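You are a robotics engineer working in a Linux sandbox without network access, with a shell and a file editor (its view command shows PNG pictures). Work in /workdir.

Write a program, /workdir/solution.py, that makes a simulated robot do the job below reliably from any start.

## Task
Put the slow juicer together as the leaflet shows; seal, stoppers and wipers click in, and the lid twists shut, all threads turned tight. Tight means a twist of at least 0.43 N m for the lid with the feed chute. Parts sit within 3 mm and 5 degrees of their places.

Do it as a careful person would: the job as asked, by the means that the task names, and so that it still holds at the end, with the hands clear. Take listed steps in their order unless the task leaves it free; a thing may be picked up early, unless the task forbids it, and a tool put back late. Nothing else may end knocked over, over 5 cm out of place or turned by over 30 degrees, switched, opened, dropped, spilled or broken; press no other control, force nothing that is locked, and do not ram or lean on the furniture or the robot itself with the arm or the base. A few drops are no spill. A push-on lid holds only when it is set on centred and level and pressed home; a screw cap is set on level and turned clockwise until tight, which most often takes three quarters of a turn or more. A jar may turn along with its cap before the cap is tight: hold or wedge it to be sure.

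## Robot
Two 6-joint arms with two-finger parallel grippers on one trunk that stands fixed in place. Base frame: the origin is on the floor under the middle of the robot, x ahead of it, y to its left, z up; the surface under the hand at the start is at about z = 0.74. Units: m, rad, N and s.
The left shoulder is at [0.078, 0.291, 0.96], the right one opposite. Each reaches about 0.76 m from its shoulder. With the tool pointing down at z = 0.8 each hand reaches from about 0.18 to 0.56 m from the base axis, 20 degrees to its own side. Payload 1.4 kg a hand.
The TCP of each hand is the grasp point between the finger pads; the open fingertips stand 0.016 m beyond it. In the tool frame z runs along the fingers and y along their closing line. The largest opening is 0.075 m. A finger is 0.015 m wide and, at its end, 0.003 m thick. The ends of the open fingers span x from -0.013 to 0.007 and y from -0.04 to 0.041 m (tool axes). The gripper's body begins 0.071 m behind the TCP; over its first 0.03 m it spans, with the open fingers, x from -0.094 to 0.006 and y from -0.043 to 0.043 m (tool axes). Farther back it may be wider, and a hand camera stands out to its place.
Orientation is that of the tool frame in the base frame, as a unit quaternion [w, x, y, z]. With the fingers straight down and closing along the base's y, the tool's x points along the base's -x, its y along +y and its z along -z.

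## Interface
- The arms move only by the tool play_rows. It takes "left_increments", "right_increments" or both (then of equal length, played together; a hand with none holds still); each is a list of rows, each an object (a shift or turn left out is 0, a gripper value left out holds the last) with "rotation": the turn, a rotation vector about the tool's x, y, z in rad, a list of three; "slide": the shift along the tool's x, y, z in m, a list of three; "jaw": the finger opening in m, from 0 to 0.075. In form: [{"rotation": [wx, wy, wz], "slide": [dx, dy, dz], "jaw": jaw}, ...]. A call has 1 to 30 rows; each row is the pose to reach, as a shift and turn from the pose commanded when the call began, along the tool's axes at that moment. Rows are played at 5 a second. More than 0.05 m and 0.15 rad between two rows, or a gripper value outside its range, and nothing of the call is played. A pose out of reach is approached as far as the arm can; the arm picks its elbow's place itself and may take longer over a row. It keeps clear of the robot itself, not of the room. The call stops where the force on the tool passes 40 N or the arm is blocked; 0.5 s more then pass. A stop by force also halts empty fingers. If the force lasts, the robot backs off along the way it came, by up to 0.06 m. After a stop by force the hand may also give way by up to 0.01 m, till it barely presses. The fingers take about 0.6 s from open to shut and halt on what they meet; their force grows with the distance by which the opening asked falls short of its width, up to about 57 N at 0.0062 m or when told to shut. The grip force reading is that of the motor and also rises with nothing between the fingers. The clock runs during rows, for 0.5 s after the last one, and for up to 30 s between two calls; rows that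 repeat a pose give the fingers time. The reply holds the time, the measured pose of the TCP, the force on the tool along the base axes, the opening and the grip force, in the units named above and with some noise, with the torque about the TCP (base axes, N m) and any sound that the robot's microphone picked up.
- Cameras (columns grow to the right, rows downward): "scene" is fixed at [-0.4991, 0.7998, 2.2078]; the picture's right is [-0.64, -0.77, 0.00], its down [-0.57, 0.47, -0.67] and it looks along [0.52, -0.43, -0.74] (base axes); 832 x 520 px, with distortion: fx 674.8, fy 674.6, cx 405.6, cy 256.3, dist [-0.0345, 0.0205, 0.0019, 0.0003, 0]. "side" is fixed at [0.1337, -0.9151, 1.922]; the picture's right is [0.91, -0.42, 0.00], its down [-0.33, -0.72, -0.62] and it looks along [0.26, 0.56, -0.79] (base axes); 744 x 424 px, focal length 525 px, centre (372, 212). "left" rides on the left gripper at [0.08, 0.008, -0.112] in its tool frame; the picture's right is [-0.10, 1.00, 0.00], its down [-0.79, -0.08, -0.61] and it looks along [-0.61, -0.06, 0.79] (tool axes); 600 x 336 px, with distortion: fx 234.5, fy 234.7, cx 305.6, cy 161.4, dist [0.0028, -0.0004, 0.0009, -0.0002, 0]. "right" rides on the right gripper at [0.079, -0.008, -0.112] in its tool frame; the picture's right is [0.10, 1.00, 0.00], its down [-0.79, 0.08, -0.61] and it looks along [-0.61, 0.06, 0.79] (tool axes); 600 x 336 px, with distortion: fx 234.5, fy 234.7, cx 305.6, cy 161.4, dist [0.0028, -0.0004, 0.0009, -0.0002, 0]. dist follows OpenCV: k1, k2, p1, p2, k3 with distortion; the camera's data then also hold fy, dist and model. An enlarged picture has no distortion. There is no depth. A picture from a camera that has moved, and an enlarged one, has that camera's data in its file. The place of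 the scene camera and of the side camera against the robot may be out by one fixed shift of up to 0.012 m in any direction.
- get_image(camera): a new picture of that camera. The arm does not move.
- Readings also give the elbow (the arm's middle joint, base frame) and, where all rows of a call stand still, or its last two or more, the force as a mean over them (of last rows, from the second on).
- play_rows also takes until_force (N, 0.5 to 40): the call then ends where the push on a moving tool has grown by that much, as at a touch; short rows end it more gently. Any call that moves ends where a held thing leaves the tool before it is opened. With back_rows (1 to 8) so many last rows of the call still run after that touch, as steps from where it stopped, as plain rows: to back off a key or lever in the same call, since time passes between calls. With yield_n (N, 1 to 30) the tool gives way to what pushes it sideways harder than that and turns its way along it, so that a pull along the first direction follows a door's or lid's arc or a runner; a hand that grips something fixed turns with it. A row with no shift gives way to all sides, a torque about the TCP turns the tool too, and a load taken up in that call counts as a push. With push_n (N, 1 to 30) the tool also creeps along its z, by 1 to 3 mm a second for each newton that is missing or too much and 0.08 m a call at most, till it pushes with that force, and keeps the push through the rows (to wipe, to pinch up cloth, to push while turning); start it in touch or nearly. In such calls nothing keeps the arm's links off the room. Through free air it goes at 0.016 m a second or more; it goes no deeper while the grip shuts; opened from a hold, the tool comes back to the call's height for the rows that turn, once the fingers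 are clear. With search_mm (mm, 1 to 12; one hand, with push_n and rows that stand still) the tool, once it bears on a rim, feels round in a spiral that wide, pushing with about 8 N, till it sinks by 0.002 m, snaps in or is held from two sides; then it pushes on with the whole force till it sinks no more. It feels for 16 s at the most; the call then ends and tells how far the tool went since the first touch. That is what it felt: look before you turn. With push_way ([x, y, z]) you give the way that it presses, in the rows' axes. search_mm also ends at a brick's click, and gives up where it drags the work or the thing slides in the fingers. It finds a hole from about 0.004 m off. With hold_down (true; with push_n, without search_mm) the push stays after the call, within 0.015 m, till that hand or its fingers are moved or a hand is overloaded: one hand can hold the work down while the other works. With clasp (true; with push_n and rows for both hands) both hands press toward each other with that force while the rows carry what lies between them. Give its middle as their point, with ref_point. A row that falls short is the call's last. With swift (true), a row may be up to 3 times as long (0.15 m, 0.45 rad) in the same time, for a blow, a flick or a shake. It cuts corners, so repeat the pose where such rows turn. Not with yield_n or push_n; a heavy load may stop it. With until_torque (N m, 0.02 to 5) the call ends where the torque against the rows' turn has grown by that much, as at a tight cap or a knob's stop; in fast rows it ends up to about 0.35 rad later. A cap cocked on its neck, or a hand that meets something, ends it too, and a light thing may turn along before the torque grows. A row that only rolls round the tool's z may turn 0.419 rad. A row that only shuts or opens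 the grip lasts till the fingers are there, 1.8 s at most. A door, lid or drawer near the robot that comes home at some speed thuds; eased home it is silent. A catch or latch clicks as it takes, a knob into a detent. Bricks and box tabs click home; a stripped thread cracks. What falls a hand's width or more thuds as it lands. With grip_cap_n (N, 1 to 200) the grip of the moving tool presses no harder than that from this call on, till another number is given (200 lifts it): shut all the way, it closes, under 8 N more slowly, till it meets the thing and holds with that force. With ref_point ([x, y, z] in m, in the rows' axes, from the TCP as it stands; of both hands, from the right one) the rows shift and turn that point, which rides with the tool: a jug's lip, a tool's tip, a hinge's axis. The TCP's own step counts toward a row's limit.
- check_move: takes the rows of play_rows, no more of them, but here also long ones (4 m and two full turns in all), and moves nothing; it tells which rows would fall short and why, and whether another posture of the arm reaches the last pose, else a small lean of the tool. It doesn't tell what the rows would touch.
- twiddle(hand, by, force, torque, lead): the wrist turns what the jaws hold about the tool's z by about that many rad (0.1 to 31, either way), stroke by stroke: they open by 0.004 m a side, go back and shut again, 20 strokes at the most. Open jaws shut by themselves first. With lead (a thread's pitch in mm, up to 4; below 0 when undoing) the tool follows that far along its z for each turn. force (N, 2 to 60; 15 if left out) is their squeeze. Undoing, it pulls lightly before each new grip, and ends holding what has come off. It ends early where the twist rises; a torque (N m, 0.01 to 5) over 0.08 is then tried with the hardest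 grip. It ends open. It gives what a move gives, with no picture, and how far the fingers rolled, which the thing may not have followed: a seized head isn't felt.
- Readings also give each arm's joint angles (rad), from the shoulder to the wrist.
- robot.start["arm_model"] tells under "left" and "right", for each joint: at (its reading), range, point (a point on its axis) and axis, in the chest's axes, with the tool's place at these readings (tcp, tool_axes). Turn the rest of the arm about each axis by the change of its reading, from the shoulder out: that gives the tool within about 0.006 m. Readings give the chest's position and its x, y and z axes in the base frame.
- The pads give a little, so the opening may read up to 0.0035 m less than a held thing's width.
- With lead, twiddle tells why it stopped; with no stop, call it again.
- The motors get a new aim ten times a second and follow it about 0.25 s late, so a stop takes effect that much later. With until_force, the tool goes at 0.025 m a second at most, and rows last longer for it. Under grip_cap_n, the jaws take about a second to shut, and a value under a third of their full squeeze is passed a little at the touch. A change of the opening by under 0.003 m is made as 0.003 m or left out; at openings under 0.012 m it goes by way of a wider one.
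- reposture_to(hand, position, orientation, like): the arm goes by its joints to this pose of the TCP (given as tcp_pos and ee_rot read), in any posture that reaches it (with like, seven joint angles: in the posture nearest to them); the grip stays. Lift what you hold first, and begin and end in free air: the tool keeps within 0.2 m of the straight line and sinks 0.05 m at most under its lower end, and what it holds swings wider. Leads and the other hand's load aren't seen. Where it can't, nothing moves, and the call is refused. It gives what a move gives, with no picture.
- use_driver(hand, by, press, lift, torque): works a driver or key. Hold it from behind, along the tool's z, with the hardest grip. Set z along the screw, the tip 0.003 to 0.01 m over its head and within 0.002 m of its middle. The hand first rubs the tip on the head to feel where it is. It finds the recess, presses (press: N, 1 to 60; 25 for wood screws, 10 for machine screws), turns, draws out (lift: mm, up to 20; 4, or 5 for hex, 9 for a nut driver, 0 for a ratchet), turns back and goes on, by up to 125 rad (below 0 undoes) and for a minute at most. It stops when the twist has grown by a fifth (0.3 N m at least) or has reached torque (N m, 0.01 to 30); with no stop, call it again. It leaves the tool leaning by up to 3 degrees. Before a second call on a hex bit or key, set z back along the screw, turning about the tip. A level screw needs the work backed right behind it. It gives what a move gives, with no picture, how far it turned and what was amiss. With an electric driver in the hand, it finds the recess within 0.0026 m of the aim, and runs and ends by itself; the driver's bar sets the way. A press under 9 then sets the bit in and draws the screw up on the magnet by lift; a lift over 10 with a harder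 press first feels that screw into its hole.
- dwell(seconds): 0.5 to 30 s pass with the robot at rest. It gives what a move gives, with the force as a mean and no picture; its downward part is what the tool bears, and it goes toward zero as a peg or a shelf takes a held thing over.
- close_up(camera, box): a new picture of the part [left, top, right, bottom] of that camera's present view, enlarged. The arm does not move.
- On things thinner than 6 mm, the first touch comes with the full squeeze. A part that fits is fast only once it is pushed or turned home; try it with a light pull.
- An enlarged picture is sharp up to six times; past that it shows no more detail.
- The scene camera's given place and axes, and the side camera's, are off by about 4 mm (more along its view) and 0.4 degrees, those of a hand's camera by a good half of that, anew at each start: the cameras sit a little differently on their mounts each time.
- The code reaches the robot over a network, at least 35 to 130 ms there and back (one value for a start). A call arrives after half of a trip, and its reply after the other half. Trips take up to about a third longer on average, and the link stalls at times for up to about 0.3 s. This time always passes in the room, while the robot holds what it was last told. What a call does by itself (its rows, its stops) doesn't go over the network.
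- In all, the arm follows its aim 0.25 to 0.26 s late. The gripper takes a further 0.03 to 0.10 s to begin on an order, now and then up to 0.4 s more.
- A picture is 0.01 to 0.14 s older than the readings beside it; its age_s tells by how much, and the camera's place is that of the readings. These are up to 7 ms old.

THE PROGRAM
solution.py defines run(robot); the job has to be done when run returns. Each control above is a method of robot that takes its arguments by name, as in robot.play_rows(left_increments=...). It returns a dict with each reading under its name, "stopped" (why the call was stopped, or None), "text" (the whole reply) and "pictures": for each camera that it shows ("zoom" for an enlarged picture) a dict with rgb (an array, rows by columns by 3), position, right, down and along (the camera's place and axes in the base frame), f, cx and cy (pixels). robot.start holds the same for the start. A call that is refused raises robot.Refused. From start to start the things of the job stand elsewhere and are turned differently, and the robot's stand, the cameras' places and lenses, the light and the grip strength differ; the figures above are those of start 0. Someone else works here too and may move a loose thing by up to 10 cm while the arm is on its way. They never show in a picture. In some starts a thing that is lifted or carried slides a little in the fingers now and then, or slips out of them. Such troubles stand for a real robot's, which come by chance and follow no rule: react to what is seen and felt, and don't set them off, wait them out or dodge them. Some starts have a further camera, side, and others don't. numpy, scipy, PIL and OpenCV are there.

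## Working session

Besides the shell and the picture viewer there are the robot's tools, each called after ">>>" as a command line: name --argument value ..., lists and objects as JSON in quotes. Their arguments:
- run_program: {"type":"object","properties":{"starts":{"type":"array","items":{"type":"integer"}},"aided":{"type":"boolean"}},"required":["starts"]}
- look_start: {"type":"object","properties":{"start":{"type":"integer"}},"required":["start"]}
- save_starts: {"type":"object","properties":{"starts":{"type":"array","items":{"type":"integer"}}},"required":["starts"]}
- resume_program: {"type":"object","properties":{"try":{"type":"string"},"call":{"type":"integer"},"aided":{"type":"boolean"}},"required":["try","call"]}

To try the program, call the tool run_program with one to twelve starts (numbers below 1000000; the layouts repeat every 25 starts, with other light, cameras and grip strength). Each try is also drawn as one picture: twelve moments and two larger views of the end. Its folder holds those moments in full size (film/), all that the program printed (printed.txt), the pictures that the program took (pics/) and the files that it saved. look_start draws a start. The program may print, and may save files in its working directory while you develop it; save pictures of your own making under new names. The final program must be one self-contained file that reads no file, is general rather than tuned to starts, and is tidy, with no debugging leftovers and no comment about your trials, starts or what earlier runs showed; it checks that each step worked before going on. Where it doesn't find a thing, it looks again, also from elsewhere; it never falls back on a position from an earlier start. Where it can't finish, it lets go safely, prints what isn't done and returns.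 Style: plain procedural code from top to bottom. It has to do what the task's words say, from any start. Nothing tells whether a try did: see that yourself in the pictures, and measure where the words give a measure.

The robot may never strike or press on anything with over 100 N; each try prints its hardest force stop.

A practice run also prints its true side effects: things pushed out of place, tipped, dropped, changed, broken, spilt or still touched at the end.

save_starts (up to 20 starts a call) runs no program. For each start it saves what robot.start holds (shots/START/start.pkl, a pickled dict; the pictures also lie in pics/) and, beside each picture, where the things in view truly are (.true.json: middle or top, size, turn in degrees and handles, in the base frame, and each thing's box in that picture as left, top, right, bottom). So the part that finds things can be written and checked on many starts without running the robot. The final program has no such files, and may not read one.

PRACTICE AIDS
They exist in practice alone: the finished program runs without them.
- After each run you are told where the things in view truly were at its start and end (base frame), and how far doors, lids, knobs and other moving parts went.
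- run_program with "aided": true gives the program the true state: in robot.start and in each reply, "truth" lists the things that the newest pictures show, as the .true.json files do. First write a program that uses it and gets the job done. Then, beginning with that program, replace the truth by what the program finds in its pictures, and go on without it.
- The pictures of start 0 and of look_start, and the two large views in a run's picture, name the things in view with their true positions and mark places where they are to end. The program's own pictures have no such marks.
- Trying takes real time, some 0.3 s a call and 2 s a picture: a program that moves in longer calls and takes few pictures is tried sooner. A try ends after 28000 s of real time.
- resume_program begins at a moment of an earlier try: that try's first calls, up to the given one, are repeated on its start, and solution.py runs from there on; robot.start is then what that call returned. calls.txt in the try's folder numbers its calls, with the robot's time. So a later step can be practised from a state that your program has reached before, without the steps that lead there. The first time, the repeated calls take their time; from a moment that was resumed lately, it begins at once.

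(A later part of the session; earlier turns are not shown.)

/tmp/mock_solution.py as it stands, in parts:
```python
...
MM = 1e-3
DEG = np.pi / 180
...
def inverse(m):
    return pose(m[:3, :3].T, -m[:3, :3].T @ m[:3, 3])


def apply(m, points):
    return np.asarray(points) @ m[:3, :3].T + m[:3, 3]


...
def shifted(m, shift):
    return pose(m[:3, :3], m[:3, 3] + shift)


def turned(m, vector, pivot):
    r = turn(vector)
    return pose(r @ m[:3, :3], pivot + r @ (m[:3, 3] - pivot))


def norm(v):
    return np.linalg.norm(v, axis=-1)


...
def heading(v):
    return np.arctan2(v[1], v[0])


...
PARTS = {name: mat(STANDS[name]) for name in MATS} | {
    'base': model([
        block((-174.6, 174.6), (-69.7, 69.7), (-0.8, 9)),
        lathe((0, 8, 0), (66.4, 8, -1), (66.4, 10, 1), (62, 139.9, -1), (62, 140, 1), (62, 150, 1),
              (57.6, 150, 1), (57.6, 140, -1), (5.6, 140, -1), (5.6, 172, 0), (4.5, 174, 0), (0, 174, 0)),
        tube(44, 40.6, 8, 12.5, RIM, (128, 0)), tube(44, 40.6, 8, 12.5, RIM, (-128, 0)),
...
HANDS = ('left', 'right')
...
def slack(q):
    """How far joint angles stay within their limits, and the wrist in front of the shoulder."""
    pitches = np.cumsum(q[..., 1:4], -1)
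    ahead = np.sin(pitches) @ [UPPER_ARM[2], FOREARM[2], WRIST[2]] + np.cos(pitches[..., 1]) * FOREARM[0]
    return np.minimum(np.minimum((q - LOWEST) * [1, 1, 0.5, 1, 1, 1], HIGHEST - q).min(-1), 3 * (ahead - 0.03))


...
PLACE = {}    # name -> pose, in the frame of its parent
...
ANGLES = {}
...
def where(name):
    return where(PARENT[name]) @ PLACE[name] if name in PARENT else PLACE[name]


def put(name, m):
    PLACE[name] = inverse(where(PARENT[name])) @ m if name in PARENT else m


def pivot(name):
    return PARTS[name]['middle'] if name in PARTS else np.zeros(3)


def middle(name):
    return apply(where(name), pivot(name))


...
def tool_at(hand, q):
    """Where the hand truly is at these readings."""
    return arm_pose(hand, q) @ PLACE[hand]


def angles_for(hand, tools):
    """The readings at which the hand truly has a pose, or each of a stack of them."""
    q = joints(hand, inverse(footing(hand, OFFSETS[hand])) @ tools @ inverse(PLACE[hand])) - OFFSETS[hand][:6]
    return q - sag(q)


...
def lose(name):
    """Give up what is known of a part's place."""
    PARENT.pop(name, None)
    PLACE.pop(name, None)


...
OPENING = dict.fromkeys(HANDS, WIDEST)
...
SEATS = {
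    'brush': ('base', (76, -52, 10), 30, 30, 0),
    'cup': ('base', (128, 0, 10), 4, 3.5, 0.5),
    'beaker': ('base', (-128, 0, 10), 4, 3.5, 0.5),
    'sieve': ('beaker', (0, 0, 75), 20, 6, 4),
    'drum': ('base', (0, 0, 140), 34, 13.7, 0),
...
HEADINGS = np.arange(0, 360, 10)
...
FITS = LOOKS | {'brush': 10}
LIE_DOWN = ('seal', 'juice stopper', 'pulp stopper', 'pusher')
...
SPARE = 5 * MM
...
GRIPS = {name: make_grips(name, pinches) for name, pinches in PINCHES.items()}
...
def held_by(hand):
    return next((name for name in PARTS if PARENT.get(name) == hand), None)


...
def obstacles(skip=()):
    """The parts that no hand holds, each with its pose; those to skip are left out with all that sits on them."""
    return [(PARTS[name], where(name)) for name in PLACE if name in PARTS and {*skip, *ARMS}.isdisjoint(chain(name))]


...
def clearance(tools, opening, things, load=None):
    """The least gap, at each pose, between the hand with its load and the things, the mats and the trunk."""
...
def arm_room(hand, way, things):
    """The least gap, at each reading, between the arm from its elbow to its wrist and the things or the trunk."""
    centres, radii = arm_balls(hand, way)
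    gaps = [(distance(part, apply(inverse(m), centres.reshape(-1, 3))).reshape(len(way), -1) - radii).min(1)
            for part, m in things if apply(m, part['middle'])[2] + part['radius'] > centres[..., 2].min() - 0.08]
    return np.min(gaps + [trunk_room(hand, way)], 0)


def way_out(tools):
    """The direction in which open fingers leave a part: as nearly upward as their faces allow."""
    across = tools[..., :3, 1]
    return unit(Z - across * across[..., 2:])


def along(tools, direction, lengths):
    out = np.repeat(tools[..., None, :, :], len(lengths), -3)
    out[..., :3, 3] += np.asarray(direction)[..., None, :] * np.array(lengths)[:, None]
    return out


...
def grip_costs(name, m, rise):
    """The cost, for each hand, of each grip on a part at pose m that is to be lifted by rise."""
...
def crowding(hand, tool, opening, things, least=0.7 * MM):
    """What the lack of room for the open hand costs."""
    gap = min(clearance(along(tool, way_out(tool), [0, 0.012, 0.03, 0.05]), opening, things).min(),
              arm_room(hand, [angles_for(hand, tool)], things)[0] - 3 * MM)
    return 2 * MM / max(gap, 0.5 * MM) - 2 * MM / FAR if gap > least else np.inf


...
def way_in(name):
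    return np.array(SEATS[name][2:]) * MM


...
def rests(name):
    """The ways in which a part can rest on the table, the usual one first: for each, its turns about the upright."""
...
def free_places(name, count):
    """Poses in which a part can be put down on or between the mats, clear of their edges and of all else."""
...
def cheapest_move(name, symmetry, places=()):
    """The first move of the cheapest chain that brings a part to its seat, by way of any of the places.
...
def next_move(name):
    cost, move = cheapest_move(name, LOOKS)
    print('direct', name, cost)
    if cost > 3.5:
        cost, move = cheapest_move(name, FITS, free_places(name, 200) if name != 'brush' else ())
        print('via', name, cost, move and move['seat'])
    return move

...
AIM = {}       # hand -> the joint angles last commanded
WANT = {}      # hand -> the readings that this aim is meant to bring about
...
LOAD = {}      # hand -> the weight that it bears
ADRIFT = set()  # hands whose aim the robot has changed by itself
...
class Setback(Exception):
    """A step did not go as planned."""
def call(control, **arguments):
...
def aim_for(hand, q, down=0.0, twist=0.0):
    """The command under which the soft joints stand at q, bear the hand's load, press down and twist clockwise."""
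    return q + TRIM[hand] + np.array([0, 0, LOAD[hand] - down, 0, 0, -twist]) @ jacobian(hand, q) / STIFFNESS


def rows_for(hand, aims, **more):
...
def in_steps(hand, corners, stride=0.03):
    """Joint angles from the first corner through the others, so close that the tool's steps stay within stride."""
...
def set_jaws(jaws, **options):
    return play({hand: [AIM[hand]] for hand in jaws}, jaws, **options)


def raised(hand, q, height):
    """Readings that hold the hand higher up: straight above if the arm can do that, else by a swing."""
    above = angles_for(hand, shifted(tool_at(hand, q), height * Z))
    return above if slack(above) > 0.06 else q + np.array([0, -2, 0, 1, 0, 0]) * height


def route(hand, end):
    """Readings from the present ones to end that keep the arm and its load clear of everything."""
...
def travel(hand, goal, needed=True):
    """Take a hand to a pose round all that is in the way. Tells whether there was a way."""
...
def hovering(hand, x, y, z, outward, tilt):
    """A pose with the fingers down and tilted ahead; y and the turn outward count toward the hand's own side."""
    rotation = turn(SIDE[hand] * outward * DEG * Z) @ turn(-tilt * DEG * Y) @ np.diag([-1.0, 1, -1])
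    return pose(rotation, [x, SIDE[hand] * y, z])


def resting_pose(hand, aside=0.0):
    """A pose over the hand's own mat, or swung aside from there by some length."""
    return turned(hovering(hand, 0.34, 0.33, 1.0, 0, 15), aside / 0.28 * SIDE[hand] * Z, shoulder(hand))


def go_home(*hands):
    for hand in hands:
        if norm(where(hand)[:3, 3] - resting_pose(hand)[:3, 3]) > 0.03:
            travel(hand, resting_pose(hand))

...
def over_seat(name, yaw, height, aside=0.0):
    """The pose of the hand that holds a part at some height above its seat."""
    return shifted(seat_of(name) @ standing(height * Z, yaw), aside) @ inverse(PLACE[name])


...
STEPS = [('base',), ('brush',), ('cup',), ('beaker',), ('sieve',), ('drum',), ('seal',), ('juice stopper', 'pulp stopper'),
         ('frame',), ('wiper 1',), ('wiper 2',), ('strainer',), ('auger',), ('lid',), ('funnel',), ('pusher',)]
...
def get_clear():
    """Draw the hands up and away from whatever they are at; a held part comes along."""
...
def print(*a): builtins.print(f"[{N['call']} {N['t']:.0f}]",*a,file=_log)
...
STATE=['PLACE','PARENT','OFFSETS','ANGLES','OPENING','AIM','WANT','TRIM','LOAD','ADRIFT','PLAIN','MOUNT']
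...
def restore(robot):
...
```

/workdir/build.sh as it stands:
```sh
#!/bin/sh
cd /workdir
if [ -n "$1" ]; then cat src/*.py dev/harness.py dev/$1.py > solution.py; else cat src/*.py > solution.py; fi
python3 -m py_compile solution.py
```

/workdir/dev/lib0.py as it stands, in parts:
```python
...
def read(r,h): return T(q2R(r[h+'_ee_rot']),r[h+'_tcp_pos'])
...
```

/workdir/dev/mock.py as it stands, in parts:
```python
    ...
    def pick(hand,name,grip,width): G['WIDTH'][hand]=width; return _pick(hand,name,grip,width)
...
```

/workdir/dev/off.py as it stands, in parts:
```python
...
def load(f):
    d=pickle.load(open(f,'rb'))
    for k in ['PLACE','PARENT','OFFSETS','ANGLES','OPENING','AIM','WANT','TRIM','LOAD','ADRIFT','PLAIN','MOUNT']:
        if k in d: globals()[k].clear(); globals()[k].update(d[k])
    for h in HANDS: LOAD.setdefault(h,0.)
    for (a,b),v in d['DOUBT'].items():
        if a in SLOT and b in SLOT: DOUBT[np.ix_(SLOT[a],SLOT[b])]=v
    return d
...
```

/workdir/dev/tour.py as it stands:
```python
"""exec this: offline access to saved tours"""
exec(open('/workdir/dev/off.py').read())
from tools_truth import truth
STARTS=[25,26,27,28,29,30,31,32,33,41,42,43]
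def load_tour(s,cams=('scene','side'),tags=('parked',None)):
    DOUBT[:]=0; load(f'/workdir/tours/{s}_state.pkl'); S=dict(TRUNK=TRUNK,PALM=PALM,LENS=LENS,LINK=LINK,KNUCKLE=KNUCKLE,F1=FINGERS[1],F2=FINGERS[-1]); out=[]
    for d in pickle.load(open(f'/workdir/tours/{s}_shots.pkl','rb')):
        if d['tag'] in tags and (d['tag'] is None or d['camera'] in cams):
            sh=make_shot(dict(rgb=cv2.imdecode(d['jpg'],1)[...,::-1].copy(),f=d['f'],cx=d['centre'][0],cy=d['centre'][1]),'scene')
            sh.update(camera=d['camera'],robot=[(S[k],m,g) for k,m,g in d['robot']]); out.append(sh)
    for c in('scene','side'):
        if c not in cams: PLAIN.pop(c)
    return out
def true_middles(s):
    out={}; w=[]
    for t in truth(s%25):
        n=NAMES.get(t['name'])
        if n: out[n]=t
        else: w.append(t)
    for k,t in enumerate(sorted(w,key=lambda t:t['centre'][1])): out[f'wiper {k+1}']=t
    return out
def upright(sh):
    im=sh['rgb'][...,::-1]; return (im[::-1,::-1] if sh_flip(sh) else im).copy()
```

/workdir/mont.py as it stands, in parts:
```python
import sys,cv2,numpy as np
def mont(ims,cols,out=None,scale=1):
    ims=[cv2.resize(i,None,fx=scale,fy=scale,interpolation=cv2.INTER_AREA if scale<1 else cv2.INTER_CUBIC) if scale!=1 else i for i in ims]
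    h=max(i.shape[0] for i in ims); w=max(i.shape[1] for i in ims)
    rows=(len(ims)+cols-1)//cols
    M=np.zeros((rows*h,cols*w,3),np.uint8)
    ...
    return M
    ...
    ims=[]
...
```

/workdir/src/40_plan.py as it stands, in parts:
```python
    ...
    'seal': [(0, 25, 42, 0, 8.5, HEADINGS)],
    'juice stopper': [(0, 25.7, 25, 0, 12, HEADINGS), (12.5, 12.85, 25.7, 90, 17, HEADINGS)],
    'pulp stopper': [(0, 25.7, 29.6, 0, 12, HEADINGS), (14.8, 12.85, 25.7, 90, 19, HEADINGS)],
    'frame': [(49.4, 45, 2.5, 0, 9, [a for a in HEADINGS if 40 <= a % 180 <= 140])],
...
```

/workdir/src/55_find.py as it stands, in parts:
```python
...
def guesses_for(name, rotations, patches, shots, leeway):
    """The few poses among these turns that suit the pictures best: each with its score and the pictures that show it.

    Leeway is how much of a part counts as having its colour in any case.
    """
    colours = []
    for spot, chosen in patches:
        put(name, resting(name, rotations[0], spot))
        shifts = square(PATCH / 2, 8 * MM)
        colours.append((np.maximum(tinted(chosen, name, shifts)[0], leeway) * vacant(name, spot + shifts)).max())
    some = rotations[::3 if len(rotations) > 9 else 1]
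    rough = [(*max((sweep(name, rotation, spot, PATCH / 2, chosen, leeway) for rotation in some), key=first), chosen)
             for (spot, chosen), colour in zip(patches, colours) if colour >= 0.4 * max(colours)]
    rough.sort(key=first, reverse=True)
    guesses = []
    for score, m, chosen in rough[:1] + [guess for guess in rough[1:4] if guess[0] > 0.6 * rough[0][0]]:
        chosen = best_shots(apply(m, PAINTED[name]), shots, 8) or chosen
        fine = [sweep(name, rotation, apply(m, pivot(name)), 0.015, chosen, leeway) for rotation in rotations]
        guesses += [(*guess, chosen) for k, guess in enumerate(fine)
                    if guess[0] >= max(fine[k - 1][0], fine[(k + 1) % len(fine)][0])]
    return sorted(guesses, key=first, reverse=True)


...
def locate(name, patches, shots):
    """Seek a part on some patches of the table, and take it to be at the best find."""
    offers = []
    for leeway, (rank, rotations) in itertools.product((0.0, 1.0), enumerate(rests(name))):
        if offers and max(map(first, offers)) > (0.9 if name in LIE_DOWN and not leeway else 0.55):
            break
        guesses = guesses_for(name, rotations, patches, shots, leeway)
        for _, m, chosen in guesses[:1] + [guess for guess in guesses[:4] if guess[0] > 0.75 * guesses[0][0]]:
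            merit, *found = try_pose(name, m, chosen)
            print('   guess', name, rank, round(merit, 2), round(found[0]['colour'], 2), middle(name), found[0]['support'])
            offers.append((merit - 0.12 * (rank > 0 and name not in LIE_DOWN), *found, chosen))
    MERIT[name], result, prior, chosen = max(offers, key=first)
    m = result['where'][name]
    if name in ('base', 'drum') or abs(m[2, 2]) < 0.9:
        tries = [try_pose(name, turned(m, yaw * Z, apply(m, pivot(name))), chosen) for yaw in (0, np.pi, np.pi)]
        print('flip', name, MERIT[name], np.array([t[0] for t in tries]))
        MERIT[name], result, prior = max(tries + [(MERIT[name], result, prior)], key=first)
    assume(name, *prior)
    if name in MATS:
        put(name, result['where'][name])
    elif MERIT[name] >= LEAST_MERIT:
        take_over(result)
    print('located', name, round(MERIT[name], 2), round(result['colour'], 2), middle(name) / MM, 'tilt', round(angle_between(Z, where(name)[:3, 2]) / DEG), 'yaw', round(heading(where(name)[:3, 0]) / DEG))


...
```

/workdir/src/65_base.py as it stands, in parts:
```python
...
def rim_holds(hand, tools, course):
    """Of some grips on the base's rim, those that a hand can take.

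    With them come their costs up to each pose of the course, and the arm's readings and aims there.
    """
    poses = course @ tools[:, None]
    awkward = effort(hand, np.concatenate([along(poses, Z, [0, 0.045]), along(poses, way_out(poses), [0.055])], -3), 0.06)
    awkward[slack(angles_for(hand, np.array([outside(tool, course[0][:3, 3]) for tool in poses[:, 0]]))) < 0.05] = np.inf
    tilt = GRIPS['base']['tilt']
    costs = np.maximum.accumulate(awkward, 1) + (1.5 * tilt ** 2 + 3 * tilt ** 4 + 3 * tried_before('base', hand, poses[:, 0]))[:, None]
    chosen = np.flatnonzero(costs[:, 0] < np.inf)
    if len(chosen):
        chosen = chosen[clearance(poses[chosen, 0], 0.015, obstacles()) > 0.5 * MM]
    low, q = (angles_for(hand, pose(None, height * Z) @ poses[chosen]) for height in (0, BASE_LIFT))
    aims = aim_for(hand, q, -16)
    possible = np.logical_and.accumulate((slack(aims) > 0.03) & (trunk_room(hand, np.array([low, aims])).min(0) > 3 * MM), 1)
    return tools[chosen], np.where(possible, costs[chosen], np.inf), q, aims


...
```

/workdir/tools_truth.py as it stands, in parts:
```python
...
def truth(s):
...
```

```bash
cd /workdir && grep -h "funnel" runs/040_start39/log.txt | grep "guess\|located" | sed 's/\(\.[0-9][0-9]\)[0-9]*/\1/g; s/  */ /g' | cut -c1-120 | head -24; grep -B9 -m1 "did not get hold of the base" runs/040_start39/log.txt | cut -c1-160; grep -A12 -m1 "PART wiper 1" runs/040_start39/log.txt | grep -v settle | cut -c1-140;  grep "wiper 1" runs/040_start39/log.txt | grep "PART\|direct\|via\|Setback\|jolt" | cut -c1-140 | head -30
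```

```text
[96 66] guess funnel 0 0.3 0.45 [0.46 0.05 0.76] [0.2 0.11 0.16 0.15 0.19 0.13 0.25 0.12]
[96 66] guess funnel 0 0.29 0.49 [0.46 0.05 0.76] [0.14 0.09 0.13 0.25 0.16 0.09 0.14 0.18]
[96 66] guess funnel 0 0.29 0.49 [0.46 0.04 0.76] [0.22 0.1 0.16 0.14 0.11 0.16 0.09 0.13]
[96 66] guess funnel 1 0.33 0.34 [0.43 0.04 0.77] [0.21 0.52 0.15 0.13 0.26 0.43 0.18 0.13]
[96 66] guess funnel 1 0.29 0.33 [0.43 0.04 0.77] [0.35 0.2 0.15 0.17 0.11 0.38 0.16 0.18]
[96 66] guess funnel 1 0.32 0.47 [0.47 0.07 0.77] [0.16 0.17 0.15 0.11 0.18 0.13 0.27 0.23]
[96 66] guess funnel 2 0.31 0.48 [0.49 0.03 0.76] [0.55 0.11 0.22 0.12 0.05 0.2 0.13 0.1 ]
[96 66] guess funnel 2 0.3 0.48 [0.49 0.03 0.76] [0.57 0.17 0.13 0.05 0.07 0.19 0.21 0.03]
[96 66] guess funnel 2 0.34 0.48 [0.48 0.03 0.76] [0.53 0.23 0.06 0.09 0.22 0.23 0.11 0.19]
[96 66] guess funnel 0 0.29 0.01 [0.52 0.5 0.77] [0.3 0.3 0.31 0.27 0.25]
[96 66] guess funnel 0 0.27 0.02 [0.52 0.5 0.77] [0.37 0.3 0.31 0.21 0.17]
[96 66] guess funnel 0 0.25 0.02 [0.52 0.5 0.77] [0.3 0.3 0.18 0.17 0.28]
[96 66] guess funnel 0 0.22 0.0 [ 0.38 -0.47 0.77] [0.23 0.3 0.16 0.22 0.18 0.22]
[96 66] guess funnel 1 0.15 0.0 [ 0.32 -0.39 0.77] [0.23 0.09 0.2 0.14 0.13]
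[96 66] guess funnel 1 0.18 0.0 [ 0.32 -0.39 0.77] [0.28 0.12 0.15 0.24 0.17]
[96 66] guess funnel 1 0.24 0.0 [ 0.32 -0.42 0.77] [0.22 0.15 0.27 0.31 0.29]
[96 66] guess funnel 1 0.18 0.0 [0.39 0.01 0.77] [0.41 0.16 0.18 0.23 0.16 0.11 0.15 0.09]
[96 66] guess funnel 1 0.2 0.0 [0.37 0.11 0.77] [0.3 0.17 0.27 0.1 0.28 0.24 0.11 0.16]
[96 66] guess funnel 2 0.21 0.0 [0.7 0.33 0.77] [0.27 0.19 0.17 0.2 0.43 0.23 0.15 0.16]
[96 66] guess funnel 2 0.2 0.0 [0.7 0.33 0.77] [0.19 0.17 0.21 0.15 0.17 0.2 0.2 0.37]
[96 66] guess funnel 2 0.28 0.05 [0.51 0.47 0.77] [0.36 0.32 0.23 0.18 0.21]
[96 66] guess funnel 2 0.21 0.01 [ 0.4 -0.47 0.77] [0.25 0.29 0.14 0.22 0.2 0.18]
[96 66] guess funnel 2 0.29 0.51 [0.48 0.03 0.76] [0.11 0.29 0.05 0.06 0.14 0.14 0.14 0.15]
[96 66] located funnel 0.3 0.45 [459.18 50. 758. ] tilt 0 yaw 0
[374 392]     settle right [-0.05  0.38 -0.53  0.39 -0.14 -0.19] [ 0.7 -0.  -1.3]
[374 392] at 19.16020701878386
[375 395]     settle left [ 0.18  1.63  0.48 -0.61  1.29 -0.25] [ -1.3  -1.7 -18. ]
[375 395]     settle right [-0.03  0.08 -0.13 -0.02  0.02 -0.03] [ 0.6 -0.2  0.1]
[375 395] at 18.234145616388997
[376 397]     settle left [ 0.27  1.33  0.83 -0.91  1.46 -0.53] [ -1.1  -1.5 -16.9]
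[376 397]     settle right [ 0.07  0.05  0.39 -0.34  0.1   0.05] [-0.8  0.2 -2.3]
[376 397] at 17.122852045702327
[377 398] base width {'left': 0.0, 'right': 0.0048}
[377 398] Setback: the fingers did not get hold of the base.
[1217 1193] PART wiper 1 left seat True tilts [40. 41.] [0.45 0.03 0.92] [0.   0.02 1.  ]
[1235 1199] table  base:0.84
[1238 1203]   jolt wiper 1 0.9 0.89 
[1238 1203]   ov97 le wiper 1:0.90[-0.3  0.7  0. ]
[1240 1206]   jolt wiper 1 0.83 0.84 
[1240 1206]   ov98 le wiper 1:0.83[0.  0.6 0.1]
[1240 1206] above 3.207363527652903
[1242 1209]   jolt wiper 1 0.88 0.88 
[1242 1209]   ov99 le wiper 1:0.88[-0.  0.  0.]
[1242 1209] above 1.2265603508753662
[1217 1193] direct wiper 1 2.993448884261806
[1217 1193] PART wiper 1 left seat True tilts [40. 41.] [0.45 0.03 0.92] [0.   0.02 1.  ]
[1238 1203]   jolt wiper 1 0.9 0.89 
[1240 1206]   jolt wiper 1 0.83 0.84 
[1242 1209]   jolt wiper 1 0.88 0.88 
[1246 1216]   jolt wiper 1 0.84 0.85 
[1246 1216] Setback: the wiper 1 cannot be brought to its place in this grip.
[1295 1255] Setback: the wiper 1 cannot be brought to its place in this grip.
[1358 1308]   jolt wiper 1 0.93 0.97 
[1365 1319] direct wiper 1 2.499514290129168
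[1365 1319] PART wiper 1 left seat True tilts [46. 46.] [0.45 0.03 0.92] [0.   0.02 1.  ]
[1386 1327]   jolt wiper 1 0.96 0.96 
[1388 1330]   jolt wiper 1 0.94 0.95 
[1390 1333]   jolt wiper 1 0.93 0.94 
[1392 1336]   jolt wiper 1 0.92 0.93 
[1396 1342]   jolt wiper 1 0.97 0.97 
[1420 1352]   jolt wiper 1 0.92 0.92 
[1423 1358]   jolt wiper 1 0.78 0.79 
[1431 1372]   jolt wiper 1 0.76 0.26 
[1451 1404]   jolt wiper 1 0.67 0.5 
```

```bash
cd /workdir && cat > /tmp/a.py <<'E'
exec(open('/workdir/dev/off.py').read())
load('runs/040_start39/fail4.pkl'); hand,name='left','wiper 1'
top, _, low = way_in(name)
for yaw in (0,180):
    t=over_seat(name,yaw*DEG,low); ways=np.concatenate([along(t, way_out(t), [0, 0.05]), along(t, Z, [top + 0.012 - low])], -3); q=angles_for(hand,ways)
    print(yaw,q[0]/DEG,slack(q),clearance(along(t, way_out(t), [0, 0.012, 0.03, 0.05]), OPENING[hand]+4*MM, obstacles())/MM,arm_room(hand,q[:1],obstacles()))
load('runs/040_start39/fail3.pkl'); print(where('base')[:3,3],heading(where('base')[:3,0])/DEG); t=inverse(where('base'))@where('left'); print(t[:3,3]/MM,t[:3,2]); g=tool_at('left',WANT['left']); print((inverse(where('base'))@g)[:3,3]/MM, clearance([g,where('left')],0.015,obstacles())/MM)
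E
python3 /tmp/a.py; grep -B32 -m1 "did not get hold of the base" runs/040_start39/log.txt | grep "ov\|above\|settle left" | cut -c1-140; grep -h "located funnel\|located base\|survey" runs/040_start39/log.txt | cut -c1-140 | head -12; sed -n 1,150p src/55_find.py
```

```text
0 [-25.46  37.11  59.04  71.19  37.51  71.27] [0.24 0.03 0.01] [ 3.83 11.82 20.   20.  ] [0.15]
180 [ -40.     64.29   13.55  122.52  -27.27 -124.33] [-0.6  -0.68 -0.68] [ 3.94 11.74 20.   20.  ] [0.1]
[0.6  0.03 0.74] -1.6597038804397777
[-25.92  59.71 172.93] [ 0.63  0.2  -0.75]
[-25.39  54.72 156.1 ] [2.03 3.34]
[364 378]   ov17 le,ri base:0.72[-1.   0.2  0.1]
[365 382]     settle left [-0.    0.03 -0.45  0.02 -0.14  0.01] [ 1.6 -0.4  2.5]
[367 382]   ov18 le,ri base:0.70[ 0.1 -0.   0. ]
[367 382] above 3.437197103654669
[368 385]     settle left [-0.16 -0.06 -0.12  0.25 -0.18 -0.06] [-0.8 -0.8  0.9]
[370 385]   ov19 le,ri base:0.71[0. 0. 0.]
[370 385] above 2.5025336057582503
[371 388]     settle left [ 0.02 -0.06 -0.11  0.03  0.03 -0.02] [ 0.4 -0.1  1.2]
[373 388]   ov20 le,ri base:0.71[ 0. -0.  0.]
[373 388] above 3.1836027558566995
[374 392]     settle left [ 0.13  1.7   0.55 -0.74  1.27 -0.28] [ -1.3  -2.1 -18.9]
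[375 395]     settle left [ 0.18  1.63  0.48 -0.61  1.29 -0.25] [ -1.3  -1.7 -18. ]
[376 397]     settle left [ 0.27  1.33  0.83 -0.91  1.46 -0.53] [ -1.1  -1.5 -16.9]
[96 66] located base 0.81 0.45 [605.7   33.45 827.5 ] tilt 0 yaw -2
[96 66] located base 0.75 0.47 [606.07  31.96 827.48] tilt 0 yaw -2
[96 66] survey  ['left mat', 'right mat', 'sieve', 'cup', 'strainer', 'funnel', 'auger', 'seal', 'juice stopper', 'pulp stopper', 'wiper 1',
[96 66] located funnel 0.3 0.45 [459.18  50.   758.  ] tilt 0 yaw 0
[106 109] located funnel 0.3 0.48 [455.62  42.88 758.  ] tilt 0 yaw 0
[224 213] survey  ['funnel']
[224 213] located funnel 0.39 0.48 [455.62  35.75 758.  ] tilt 0 yaw 0
[235 261] located funnel 0.37 0.48 [455.62  35.75 758.  ] tilt 0 yaw 0
[323 330] survey  ['funnel']
[323 330] located funnel 0.61 0.24 [ 772.22 -431.31  764.09] tilt 15 yaw 1
[333 358] located funnel 0.65 0.24 [ 771.74 -429.84  765.11] tilt 15 yaw 3
[334 360] CHECKPOINT survey call 334

# ---------------------------------------------------------------- finding the parts

TOUR = [(0.30, 0.14, 1.05, -30, 20), (0.38, 0.17, 1.03, 25, 18), (0.48, 0.40, 1.02, 0, 30),
        (0.37, 0.49, 1.0, -35, 22), (0.27, 0.40, 1.07, 0, 22), (0.27, 0.36, 1.0, 0, 0)]

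PATCH = 0.1
ORDER_OF_SEARCH = ('sieve', 'cup', 'strainer', 'funnel', 'auger', 'seal', 'juice stopper', 'pulp stopper',
                   'wiper 1', 'wiper 2', 'brush', 'frame', 'pusher', 'beaker', 'drum', 'lid')
LEAST_MERIT = 0.42
MERIT = {}        # name -> how well the pictures bore the part out when it was found
DOUBTED = set()   # parts that have been sought anew during the present step
# name -> red less green and yellow less blue, in percent of the brightness, and the brightness against a mat's
TINTS = {name: np.array(tint) for names, tint in (
    (MATS, (0, 1, 0)), (['base'], (31, 17, -80)), (['brush'], (-20, -11, -35)), (['cup', 'funnel'], (0, 0, -110)),
    (['beaker'], (-2, -1, -9)), (['sieve', 'juice stopper'], (-19, 17, -40)), (['drum', 'lid'], (1, 2, -29)),
    (['seal'], (21, 24, -33)), (['pulp stopper'], (4, 26, -15)), (['frame', 'pusher'], (-1, -2, -35)),
    (['wiper 1', 'wiper 2'], (-7, -14, -52)), (['strainer'], (0, 2, -84)), (['auger'], (10, 12, -92))) for name in names}


def painted(name):
    """Some points on the part of a thing's surface that has its colour."""
    points = PARTS[name]['skin']
    low, high = {'base': (0.03, 0.13), 'sieve': (0.022, 1), 'brush': (0, 0.088)}.get(name, (-1, 1))
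    return DICE.permutation(points[(points[:, 2] > low) & (points[:, 2] < high)])[:30]


PAINTED = {name: painted(name) for name in PARTS}


def wide_shots(camera):
    """Enlarged pictures that together show what a camera sees of the table."""
    if camera in PARENT:
        width, height = PLAIN[camera]['size'] / 2
        return [enlarge(camera, [left, 0, left + width, height]) for left in (0, width / 2, width)]
    patch = np.array(list(itertools.product((-0.17, 0.17), (-0.23, 0.23), (0, 0.06))))
    return list(filter(None, (shoot(camera, patch + [x, y, TABLE], 0.02) for x in (0.35, 0.65) for y in (-0.43, 0, 0.43))))


def remembered(shots, view):
    """Pictures just taken by a hand's camera, tied to the place where it is now."""
    PARENT[view], PLACE[view] = shots[0]['camera'], np.eye(4)
    forget(view)
    attach(view, None)
    return [dict(shot, camera=view) for shot in shots]


def tour(hand):
    """Pictures of the hand's side of the table from several places; later tours stop elsewhere than the first."""
    shots = []
    for view, stop in zip(VIEWS[hand], TOUR):
        goal = hovering(hand, *(stop + bool(MERIT) * DICE.uniform(-1, 1, 5) * [0.03, 0.04, 0.01, 20, 6]))
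        if (slack(angles_for(hand, goal)) > 0.06 and clearance([goal], WIDEST, obstacles()) >= FAR
                and travel(hand, goal, needed=False)):
            call('dwell', seconds=0.5)
            shots += remembered(wide_shots(hand + ' camera'), view)
    return shots


def likeness(shot, name):
    """How much each pixel of the picture, at a third of its size, has the colour of a part."""
    if name not in shot['fields']:
        rgb = cv2.resize(shot['rgb'], None, fx=1 / 3, fy=1 / 3, interpolation=cv2.INTER_AREA).astype(np.float32) + 5
        (red, green, blue), total = rgb.transpose(2, 0, 1), rgb.sum(2)
        tint = 100 * np.dstack([(red - green) / total, ((red + green) / 2 - blue) / total,
                                np.log(total / np.percentile(total, 75))])
        vivid = norm(TINTS[name][:2])
        miss = (tint - TINTS[name]) / [3 + 0.25 * vivid, 3 + 0.25 * vivid, 22 + vivid]
        shot['fields'][name] = np.float32(np.exp(-0.5 * norm(miss) ** 2) + 0.001)
    return shot['fields'][name]


def project_moved(shot, points, shifts):
    """The columns and rows of some points under each of many shifts."""
    camera = where(shot['camera'])
    x, y, z = (np.add.outer(np.float32(a), np.float32(b))
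               for a, b in zip((shifts @ camera[:3, :3]).T, apply(inverse(camera), points).T))
    zoom = float(shot['f']) / np.maximum(z, 1e-3)
    return x * zoom + float(shot['centre'][0]), y * zoom + float(shot['centre'][1])


def tinted(shots, name, shifts):
    """For each shift of a part: how much of it has its colour in the pictures, and how many of them show it."""
    colour, weight = 0, 0
    for shot in shots:
        columns, rows = project_moved(shot, apply(where(name), PAINTED[name]), shifts)
        found = cv2.remap(likeness(shot, name), (columns - 1) / 3, (rows - 1) / 3, cv2.INTER_NEAREST)
        colour, weight = colour + found.mean(1), weight + (found > 0).mean(1)
    return colour / (weight + 0.3), weight


def best_shots(points, shots, count):
    """The pictures that show some points best, one at most from each place."""
    offers = {}
    for shot in shots:
        pixels, depth = project(shot, points)
        inside = (depth > 0.05) & (np.abs(pixels - shot['size'] / 2) < shot['size'] / 2).all(1)
        if inside.mean() > 0.3:
            share = (~behind_robot(shot, points[inside])).sum() / len(points)
            worth = share * min(shot['f'] / depth[inside].mean(), 1500) ** 0.25
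            if share > 0.3 and worth > offers.get(shot['camera'], [0])[0]:
                offers[shot['camera']] = worth, shot
    return [shot for _, shot in sorted(offers.values(), key=lambda offer: -offer[0])[:count]]


def square(half, step):
    side = np.arange(-round(half / step), round(half / step) + 1) * step
    return np.array([(x, y, 0) for x in side for y in side])


def patches_of(shots):
    """The middles of squares that cover the table, each with the pictures that show it best."""
    spots = [np.array([x, y, TABLE]) for x in np.arange(0.22, 0.85, PATCH) for y in np.arange(-0.65, 0.7, PATCH)]
    patches = [(spot, best_shots(spot + 0.03 * Z + square(PATCH / 2, PATCH / 4), shots, 5)) for spot in spots]
    return [patch for patch in patches if patch[1]]


def vacant(name, points):
    """Which of the points on the table have room for a part, as far as the other parts go."""
    if name in MATS:
        return points[:, 1] * SIDE[name.split()[0]] > 0
    room = np.ones(len(points), bool)
    for part, m in obstacles([name, *MATS]):
        centre, half = apply(m, part['middle']), part['box'][1][:2].min() + PARTS[name]['box'][1].min()
        room &= (norm((points - centre)[:, :2]) > max(0.7 * half, 0.014)) | (centre[2] > MAT + 0.1)
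    return room


def sweep(name, rotation, spot, half, shots, leeway):
    """Move a part, so turned, over a square of the table: the best score of its edges and colour, and its pose there."""
    step = np.clip(PARTS[name]['radius'] / 14, 3 * MM, 7 * MM)
    shifts = square(half, step)
    if name in SEATS:
        shifts[:, 2] = floor_under(spot + shifts) - floor_under(spot)
    put(name, resting(name, rotation, spot))
    edges = 0
    for shot in shots:
        points, _, normals = edge_points(shot, name, rough=True)
        at = project_moved(shot, apply(where(name), points), shifts)
        scores = agreement(shot, *at, normals, max(1, round(0.6 * step * scale_at(shot, name))))
        edges += (scores + cv2.dilate(scores.reshape(round(len(scores) ** 0.5), -1), None).ravel()) / 2
    colour, weight = tinted(shots, name, shifts)
    scores = edges / (weight + 1) * (0.25 + np.maximum(colour, leeway)) * vacant(name, spot + shifts)
    return scores.max(), resting(name, rotation, spot + shifts[np.argmax(scores)])


def guesses_for(name, rotations, patches, shots, leeway):
    """The few poses among these turns that suit the pictures best: each with its score and the pictures that show it.

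    Leeway is how much of a part counts as having its colour in any case.
```

```bash
cd /workdir && cat tf.sh; cat dev/t_find.py 2>/dev/null | head -50; ls tours | sed 's/_.*//' | sort -nu | tr '\n' ' '; sed -n 150,152p src/55_find.py
```

```text
#!/bin/sh
cd /workdir; a=""; b=""; i=0; for s in "$@"; do if [ $((i%2)) = 0 ]; then a="$a $s"; else b="$b $s"; fi; i=$((i+1)); done
python3 dev/t_find.py $a > /tmp/m1.txt 2>&1 & python3 dev/t_find.py $b > /tmp/m2.txt 2>&1; wait; cat /tmp/m1.txt /tmp/m2.txt | tail -${N:-30} | cut -c1-400
exec(open('/workdir/dev/tour.py').read())
import builtins
V=os.environ.get('V'); CAMS=tuple(os.environ.get('CAMS','scene,side').split(','))
LOG=[]
def print(*a):
    LOG.append(a)
    if V and any(v in str(a) for v in V.split(',')): builtins.print(*a)
N={}
def find_all(shots):
    MERIT.clear()
    globals().update(travel=lambda *a,**k:1,go_home=lambda *a:1,close_shots=lambda n:[],wide_shots=lambda c:[x for x in shots if x['camera']==c],tour=lambda h:[x for x in shots if x['camera'].startswith(h)])
    try: survey()
    except Setback as e: builtins.print(e)
for s in map(int,sys.argv[1:]):
    shots=load_tour(s,CAMS); t0=time.time(); LOG.clear(); find_all(shots); TM=true_middles(s); sup={a[1]:a[2] for a in LOG if a[0]=='located'}
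    T=truth_poses(truth(s%25)); names=[n for n in TM if n in PLACE and 'wiper' not in n]
    tm=lambda n:apply(T[n],pivot(n)) if TM[n]['tilt']<30 and 'wiper' not in n else np.array(TM[n]['centre'])
    A=np.array([middle(n) for n in names]); B=np.array([tm(n) for n in names]); w=np.ones(len(A))
    for _ in range(5):
        ca,cb=np.average(A,0,w),np.average(B,0,w); R=Rotation.align_vectors(B-cb,A-ca,w)[0].as_matrix(); e=norm((A-ca)@R.T+cb-B); w=1/(1+(e/0.004)**2)
    out=[]
    for n in PARTS:
        if n not in PLACE: out.append(f'{n}:MISSING({sup.get(n)})'); continue
        if n not in TM:
            if sup[n]<0.5: out.append(f'{n}:s{sup[n]}')
            continue
        p=(middle(n)-ca)@R.T+cb; e=min(norm(p-tm(k)) for k in TM if k[:5]==n[:5] and (k==n or 'wiper' in n))/MM
        tilt=np.degrees(np.arccos((R@where(n)[:3,2])[2])); et=abs(tilt-(90 if n=='brush' else TM[n]['tilt']))
        ey=abs(wrap(heading(where(n)[:3,2*(n=='brush')])-heading(T[n][:3,2*(n=='brush')]),LOOKS.get(n,360)*DEG))/DEG if n in LOOKS or n=='base' else 0
        if e>4+4*(n=="brush") or et>4 or ey>6+6*("wiper" in n) or sup[n]<0.5: out.append(f'{n}:s{sup[n]} e{e:.0f} t{tilt:.0f}/{TM[n]["tilt"]} y{ey:.0f}')
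    b=(middle('brush')-ca)@R.T+cb-tm('brush'); out.append(f'brush off {(b/MM).round(1)}')
    builtins.print(s,f'{time.time()-t0:.0f}s',((cb-ca)/MM).round(),' | '.join(out),flush=True)
    put('base',base_course()[-1])
    for sym in (LOOKS,FITS): c,mv=cheapest_move('brush',sym); builtins.print('    brush plan',round(c,2),mv and [angle_between(-Z,(m@mv['grip'])[:3,2])//DEG for m in (where('brush'),mv['goal'])],end='')
    builtins.print(); 0 and pickle.dump(dict(PLACE=PLACE,DOUBT=DOUBT,OFFSETS=OFFSETS,merit={a[1]:a[2:] for a in LOG if a[0]=='located'},flips=[a for a in LOG if a[0]=='flip']),open(f'/workdir/tours/{s}_found.pkl','wb'))
25 26 27 28 29 30 31 32 33 39 41 42 43 56 58 66 67 81 82 83     Leeway is how much of a part counts as having its colour in any case.
    """
    colours = []
```

```bash
cd /workdir && cat > /tmp/e.py <<'E'
from dev.ed import *
sub('55','def guesses_for(name, rotations, patches, shots, leeway):','def guesses_for(name, rotations, patches, shots, leeway, breadth):')
sub('55','''    for score, m, chosen in rough[:1] + [guess for guess in rough[1:4] if guess[0] > 0.6 * rough[0][0]]:''','''    for score, m, chosen in foremost(rough, breadth, 2.4 / breadth):''')
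sub('55','''    rough.sort(key=first, reverse=True)
''','')
sub('55','''    return sorted(guesses, key=first, reverse=True)
''','''    return foremost(guesses, breadth, 3 / breadth)
''')
sub('55','''def guesses_for(''','''def foremost(offers, count, share):
    """The offer with the best score, and some more that reach a share of it."""
    offers = sorted(offers, key=first, reverse=True)
    return offers[:1] + [offer for offer in offers[1:count] if offer[0] > share * offers[0][0]]


def guesses_for(''')
sub('55','''    for leeway, (rank, rotations) in itertools.product((0.0, 1.0), enumerate(rests(name))):
        if offers and max(map(first, offers)) > (0.9 if name in LIE_DOWN and not leeway else 0.55):
            break
        guesses = guesses_for(name, rotations, patches, shots, leeway)
        for _, m, chosen in guesses[:1] + [guess for guess in guesses[:4] if guess[0] > 0.75 * guesses[0][0]]:
''','''    for (leeway, breadth, enough), (rank, rotations) in itertools.product(PASSES, enumerate(rests(name))):
        if offers and max(map(first, offers)) > (0.9 if name in LIE_DOWN and not leeway else enough):
            break
        for _, m, chosen in guesses_for(name, rotations, patches, shots, leeway, breadth):
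''')
sub('55','''LEAST_MERIT = 0.42
''','''LEAST_MERIT = 0.42
PASSES = ((0.0, 4, 0.55), (1.0, 4, 0.55), (0.2, 16, 0.48))   # of a search: leeway in colour, guesses, merit that spares it
''')
sub('65','''    if len(chosen):
        chosen = chosen[clearance(poses[chosen, 0], 0.015, obstacles()) > 0.5 * MM]
''','''    for k in chosen:
        room = clearance(along(poses[k, 0], way_out(poses[k, 0]), [0, 0.005, 0.014, 0.025]), 0.015, obstacles()) / MM
        costs[k] += np.maximum(4.5 - room[1:].min(), 0) ** 2 if room.min() > 0.5 else np.inf
''')
sub('65','''    chosen = np.flatnonzero(costs[:, 0] < np.inf)
    for k in chosen:
''','''    for k in np.flatnonzero(costs[:, 0] < np.inf):
''')
sub('65','''    low, q = (''','''    chosen = costs[:, 0] < np.inf
    low, q = (''')
E
python3 /tmp/e.py; V="funnel" python3 dev/t_find.py 39 2>&1 | sed 's/\(\.[0-9][0-9]\)[0-9]*/\1/g; s/  */ /g' | cut -c1-130 | tail -n +24 | sort -k4 -n -r | head -8; cat > /tmp/a.py <<'E'
exec(open('/workdir/dev/off.py').read())
load('runs/040_start39/fail3.pkl'); g=GRIPS['base']; m=where('base')
for k in (0,5,6,11,12,13):
    print(k,[ (round(g['tilt'][i]/DEG), (clearance(along(m@g['tool'][i,k], way_out(m@g['tool'][i,k]), [0, 0.005, 0.014, 0.025]), 0.015, obstacles())[1:].min()/MM).round(1).item()) for i in range(0,43,5)])
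E
python3 /tmp/a.py
```

```text
39 73s [-2. 2. -0.] brush off [ 0.2 -1.5 -4.2]
 guess funnel 0 0.6 0.21 [ 0.77 -0.43 0.77] [0.52 0.62 0.6 0.48 0.59 0.53 0.54]
 guess funnel 0 0.6 0.2 [ 0.77 -0.43 0.77] [0.6 0.55 0.52 0.56 0.54 0.52 0.49]
 guess funnel 0 0.26 0.32 [0.73 0.01 0.76] [0. 0.1 0.22 0. 0.23 0.1 0.22 0.11]
 guess funnel 0 0.22 0.35 [0.73 0.05 0.76] [0.58 0.09 0. 0.05 0.19 0.18 0.09 0.07]
located funnel 0.6 0.21 [ 772.86 -432.11 763.77] tilt 14 yaw 1
 guess funnel 0 0.21 0.22 [0.76 0.07 0.76] [0.15 0.17 0.08 0. 0. 0.15 0.09 0.17]
located funnel 0.6 0.2 [ 772.17 -431.64 763.55] tilt 14 yaw -1
0 [(-30, 4.5), (-20, 5.1), (-5, 4.6), (5, 5.0), (20, 4.9), (30, 5.2), (45, 5.1), (55, 5.0), (70, 4.9)]
5 [(-30, 0.1), (-20, 5.1), (-5, 4.6), (5, 5.0), (20, 4.9), (30, 5.2), (45, 5.1), (55, 5.0), (70, 4.9)]
6 [(-30, -1.9), (-20, 5.1), (-5, 0.2), (5, 5.0), (20, 4.9), (30, 5.2), (45, 5.1), (55, -1.6), (70, 4.9)]
11 [(-30, -2.9), (-20, -2.7), (-5, 3.1), (5, -2.6), (20, 1.1), (30, 1.2), (45, -2.1), (55, 2.5), (70, -2.8)]
12 [(-30, 4.5), (-20, -2.0), (-5, 4.6), (5, 2.6), (20, 4.9), (30, 5.2), (45, 4.7), (55, 5.0), (70, -1.1)]
13 [(-30, 4.5), (-20, 0.4), (-5, 4.6), (5, 5.0), (20, 4.9), (30, 5.2), (45, 5.1), (55, 5.0), (70, -0.3)]
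```

```bash
cd /workdir && cat > /tmp/a.py <<'E'
exec(open('/workdir/dev/off.py').read())
from tools_truth import truth
print([t['centre'] for t in truth(1) if 'pulp stopper' in t['name']])
for s,n in((101,'pulp stopper'),(176,'pulp stopper'),(105,'lid')):
    load(f'/tmp/mock/000_start{s}/fail1.pkl'); m=where(n); print(s,m[:3,3],m[:3,2],[(k,middle(k)[:2]) for k in PLACE if k in SEATS and k!=n and norm(middle(k)-middle(n))<0.15]); cs=grip_costs(n,m,0.045); g=GRIPS[n]; th=obstacles([n])
    r=[]
    for h,kind,k in zip(*np.nonzero(np.isfinite(cs))):
        t=m@g['tool'][kind,k]; r.append(((clearance(along(t,way_out(t),[0,0.012,0.03,0.05]),g['width'][kind]+0.01,th).min()/MM).round(1).item(),(arm_room(HANDS[h],[angles_for(HANDS[h],t)],th)[0]/MM).round().item(),int(h),int(kind),round(g['tilt'][kind]/DEG),round(cs[h,kind,k],1).item()))
    print(len(r),sorted(r,key=lambda x:-min(x[0],x[1]-3))[:7])
E
python3 /tmp/a.py
```

```text
[[0.252, 0.201, 0.754]]
101 [0.24 0.21 0.75] [ 0.86 -0.32  0.41] [('beaker', array([0.32, 0.11])), ('sieve', array([0.32, 0.11]))]
831 [(0.0, 14.0, 1, 7, -45, 1.0), (-1.1, 10.0, 1, 8, -40, 1.2), (-1.7, 20.0, 1, 5, -55, 0.8), (-2.7, 19.0, 1, 6, -50, 0.9), (-4.2, 1.0, 1, 7, -45, 0.7), (-5.3, 10.0, 1, 4, -60, 0.8), (-5.5, 6.0, 1, 9, -35, 1.8)]
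176 [0.24 0.21 0.75] [ 0.77 -0.5   0.41] [('beaker', array([0.32, 0.11])), ('sieve', array([0.32, 0.11]))]
882 [(-2.4, 7.0, 1, 5, -55, 0.8), (-4.2, 20.0, 0, 32, 80, 0.2), (-5.2, -1.0, 0, 86, 50, 0.4), (-5.7, 4.0, 0, 80, 35, 0.4), (-5.8, 3.0, 0, 76, 25, 0.4), (-5.9, 25.0, 0, 28, 60, 0.1), (-5.9, -2.0, 0, 82, 40, 0.4)]
105 [ 0.79 -0.24  0.75] [0. 0. 1.] []
8 [(-9.9, 103.0, 1, 27, 70, 1.9), (-18.1, 86.0, 1, 28, 75, 1.2), (-18.1, 91.0, 1, 28, 75, 1.2), (-18.1, 91.0, 1, 28, 75, 1.5), (-31.7, 63.0, 1, 29, 80, 1.5), (-31.7, 77.0, 1, 29, 80, 1.1), (-31.7, 77.0, 1, 29, 80, 1.1)]
```

```bash
cd /workdir && cat > /tmp/e.py <<'E'
from dev.ed import *
sub('40',"(12.5, 12.85, 25.7, 90, 17, HEADINGS)","(7.5, 12.85, 25.7, 90, 7, HEADINGS)")
sub('40',"(14.8, 12.85, 25.7, 90, 19, HEADINGS)","(9.7, 12.85, 25.7, 90, 8, HEADINGS)")
E
python3 /tmp/e.py; cat > /tmp/a.py <<'E'
exec(open('/workdir/dev/off.py').read())
load(f'/tmp/mock/000_start176/fail1.pkl'); n='pulp stopper'; m0=where(n); c=middle(n)
for dx in(0,0.015):
  for a in range(0,360,30):
    put(n,shifted(turned(m0,a*DEG*Z,c),dx*X)); mv=next_move(n) if 0 else cheapest_move(n,FITS,free_places(n,200))
    print(a,round(mv[0],1),mv[1] and (mv[1]['width'].item(),bool(mv[1]['seat'])),end=' | ')
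  print()
put(n,m0); m=m0; cs=grip_costs(n,m,0.045); g=GRIPS[n]; th=obstacles([n]); r=[]
for h,kind,k in zip(*np.nonzero(np.isfinite(cs))):
    t=m@g['tool'][kind,k]; p=along(t,way_out(t),[0,0.012,0.03,0.05])
    if kind>32: r.append(((clearance(p,g['width'][kind]+0.01,th).min()/MM).round(1).item(),(clearance(p,g['width'][kind]+0.01,[x for x in th if x[0] is PARTS['left mat']]).min()/MM).round(1).item(),(arm_room(HANDS[h],[angles_for(HANDS[h],t)],th)[0]/MM).round().item(),int(h),round(g['tilt'][kind]/DEG),t[2,1].round(2).item()))
print(sorted(r,key=lambda x:-min(x[0],x[2]-3))[:7])
E
python3 /tmp/a.py
```

```text
0 inf None | 30 3.2 (0.0296, True) | 60 2.1 (0.0296, True) | 90 2.2 (0.0296, True) | 120 2.5 (0.0296, True) | 150 3.2 (0.0296, True) | 180 4.1 (0.0257, False) | 210 4.1 (0.0257, False) | 240 4.1 (0.0257, False) | 270 2.7 (0.0296, True) | 300 2.5 (0.0296, True) | 330 3.9 (0.0296, True) | 
0 3.6 (0.0296, True) | 30 3.2 (0.0296, True) | 60 2.0 (0.0296, True) | 90 2.2 (0.0296, True) | 120 2.5 (0.0296, True) | 150 2.8 (0.0296, True) | 180 4.0 (0.0257, False) | 210 3.6 (0.0296, True) | 240 3.4 (0.0296, True) | 270 2.5 (0.0296, True) | 300 2.6 (0.0296, True) | 330 3.9 (0.0296, True) | 
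[(-5.8, -5.8, 0.0, 0, 50, -0.41), (-5.7, -5.7, -3.0, 0, -25, -0.41), (-6.0, -6.0, 5.0, 0, 35, -0.41), (-6.2, -6.2, 1.0, 0, 60, -0.41), (-6.3, -6.3, 1.0, 0, 70, -0.41), (-6.4, -6.4, 2.0, 0, 5, -0.41), (-6.4, -6.4, -2.0, 0, 30, -0.41)]
```

```bash
cd /workdir && grep -h "CHECKPOINT base" runs/040*/log.txt; cat > dev/m10.py <<'E'
STATE+=['MERIT']
DRAW=False
def check_table(*a): pass
def best_grip(each):
    grips, m, things = GRIPS[each], where(each), obstacles([each]); costs = grip_costs(each, m, 0.045)+0.5*(grips['tilt'][:,None]-0.45)**2
    for side, kind, k in zip(*np.unravel_index(np.argsort(costs, None)[:300], costs.shape)):
        if costs[side,kind,k]+crowding(HANDS[side], m @ grips['tool'][kind,k], grips['width'][kind] + 2 * SPARE, things) < 3: return HANDS[side],grips['tool'][kind,k],grips['width'][kind]
    raise Setback('no grip')
@guard
def run(robot):
    restore(robot); rng=np.random.default_rng(START)
    for name in [n for s in STEPS[1:] for n in s]:
        try:
            hand,grip,width=best_grip(name); pick(hand,name,grip,width)
            z={'brush':0.8,'cup':0.77,'beaker':0.77,'sieve':0.86,'drum':0.93,'funnel':1.03,'pusher':1.06}.get(name,0.97)
            goal=hovering(hand,0.36,0.06+0.08*(z<0.9),z+(where(hand)-where(name))[2,3]+0.02,-40,25)
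            way=route(hand,angles_for(hand,goal)) or in_steps(hand,[WANT[hand],raised(hand,WANT[hand],0.15)])
            k=int(rng.uniform(0.1,0.8)*len(way))+1
            aims=[aim_for(hand,q) for q in way]; rows=rows_for(hand,aims[:24]); 
            for r in rows[k-1:]: r['jaw']=min(0.075,width+0.012)
            call('play_rows',**{hand+'_increments':rows}); p=middle(name); AIM[hand]=WANT[hand]=ANGLES[hand]; ADRIFT.add(hand)
            at=apply(tool_at(hand,way[min(k+1,len(way)-1)])@PLACE[name],pivot(name))
            lose(name); LOAD[hand]=0; call('dwell',seconds=2); travel(hand,resting_pose(hand,0.3),False)
            tr=robot.get_image(camera='scene')['truth']; ts=[t for t in tr if NAMES.get(t['name'],'')[:5]==name[:5] or name[:3] in t['name'] and name=='lid' or 'wiper' in name and t['name']=='silicone wiper']
            builtins.print(name,'from',at,'->',[(np.array(t['centre']),t['tilt']) for t in ts]); go_home(hand)
        except Setback as e:
            builtins.print(name,e)
            try: get_clear(); set_jaws(dict.fromkeys(HANDS,0.075)); [lose(held_by(h)) for h in HANDS if held_by(h)]; go_home(*HANDS)
            except Setback: pass
E
./build.sh m10
```

```text
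[537 563] CHECKPOINT base call 537
[338 323] CHECKPOINT base call 338
[202 236] CHECKPOINT base call 202
[221 248] CHECKPOINT base call 221
```

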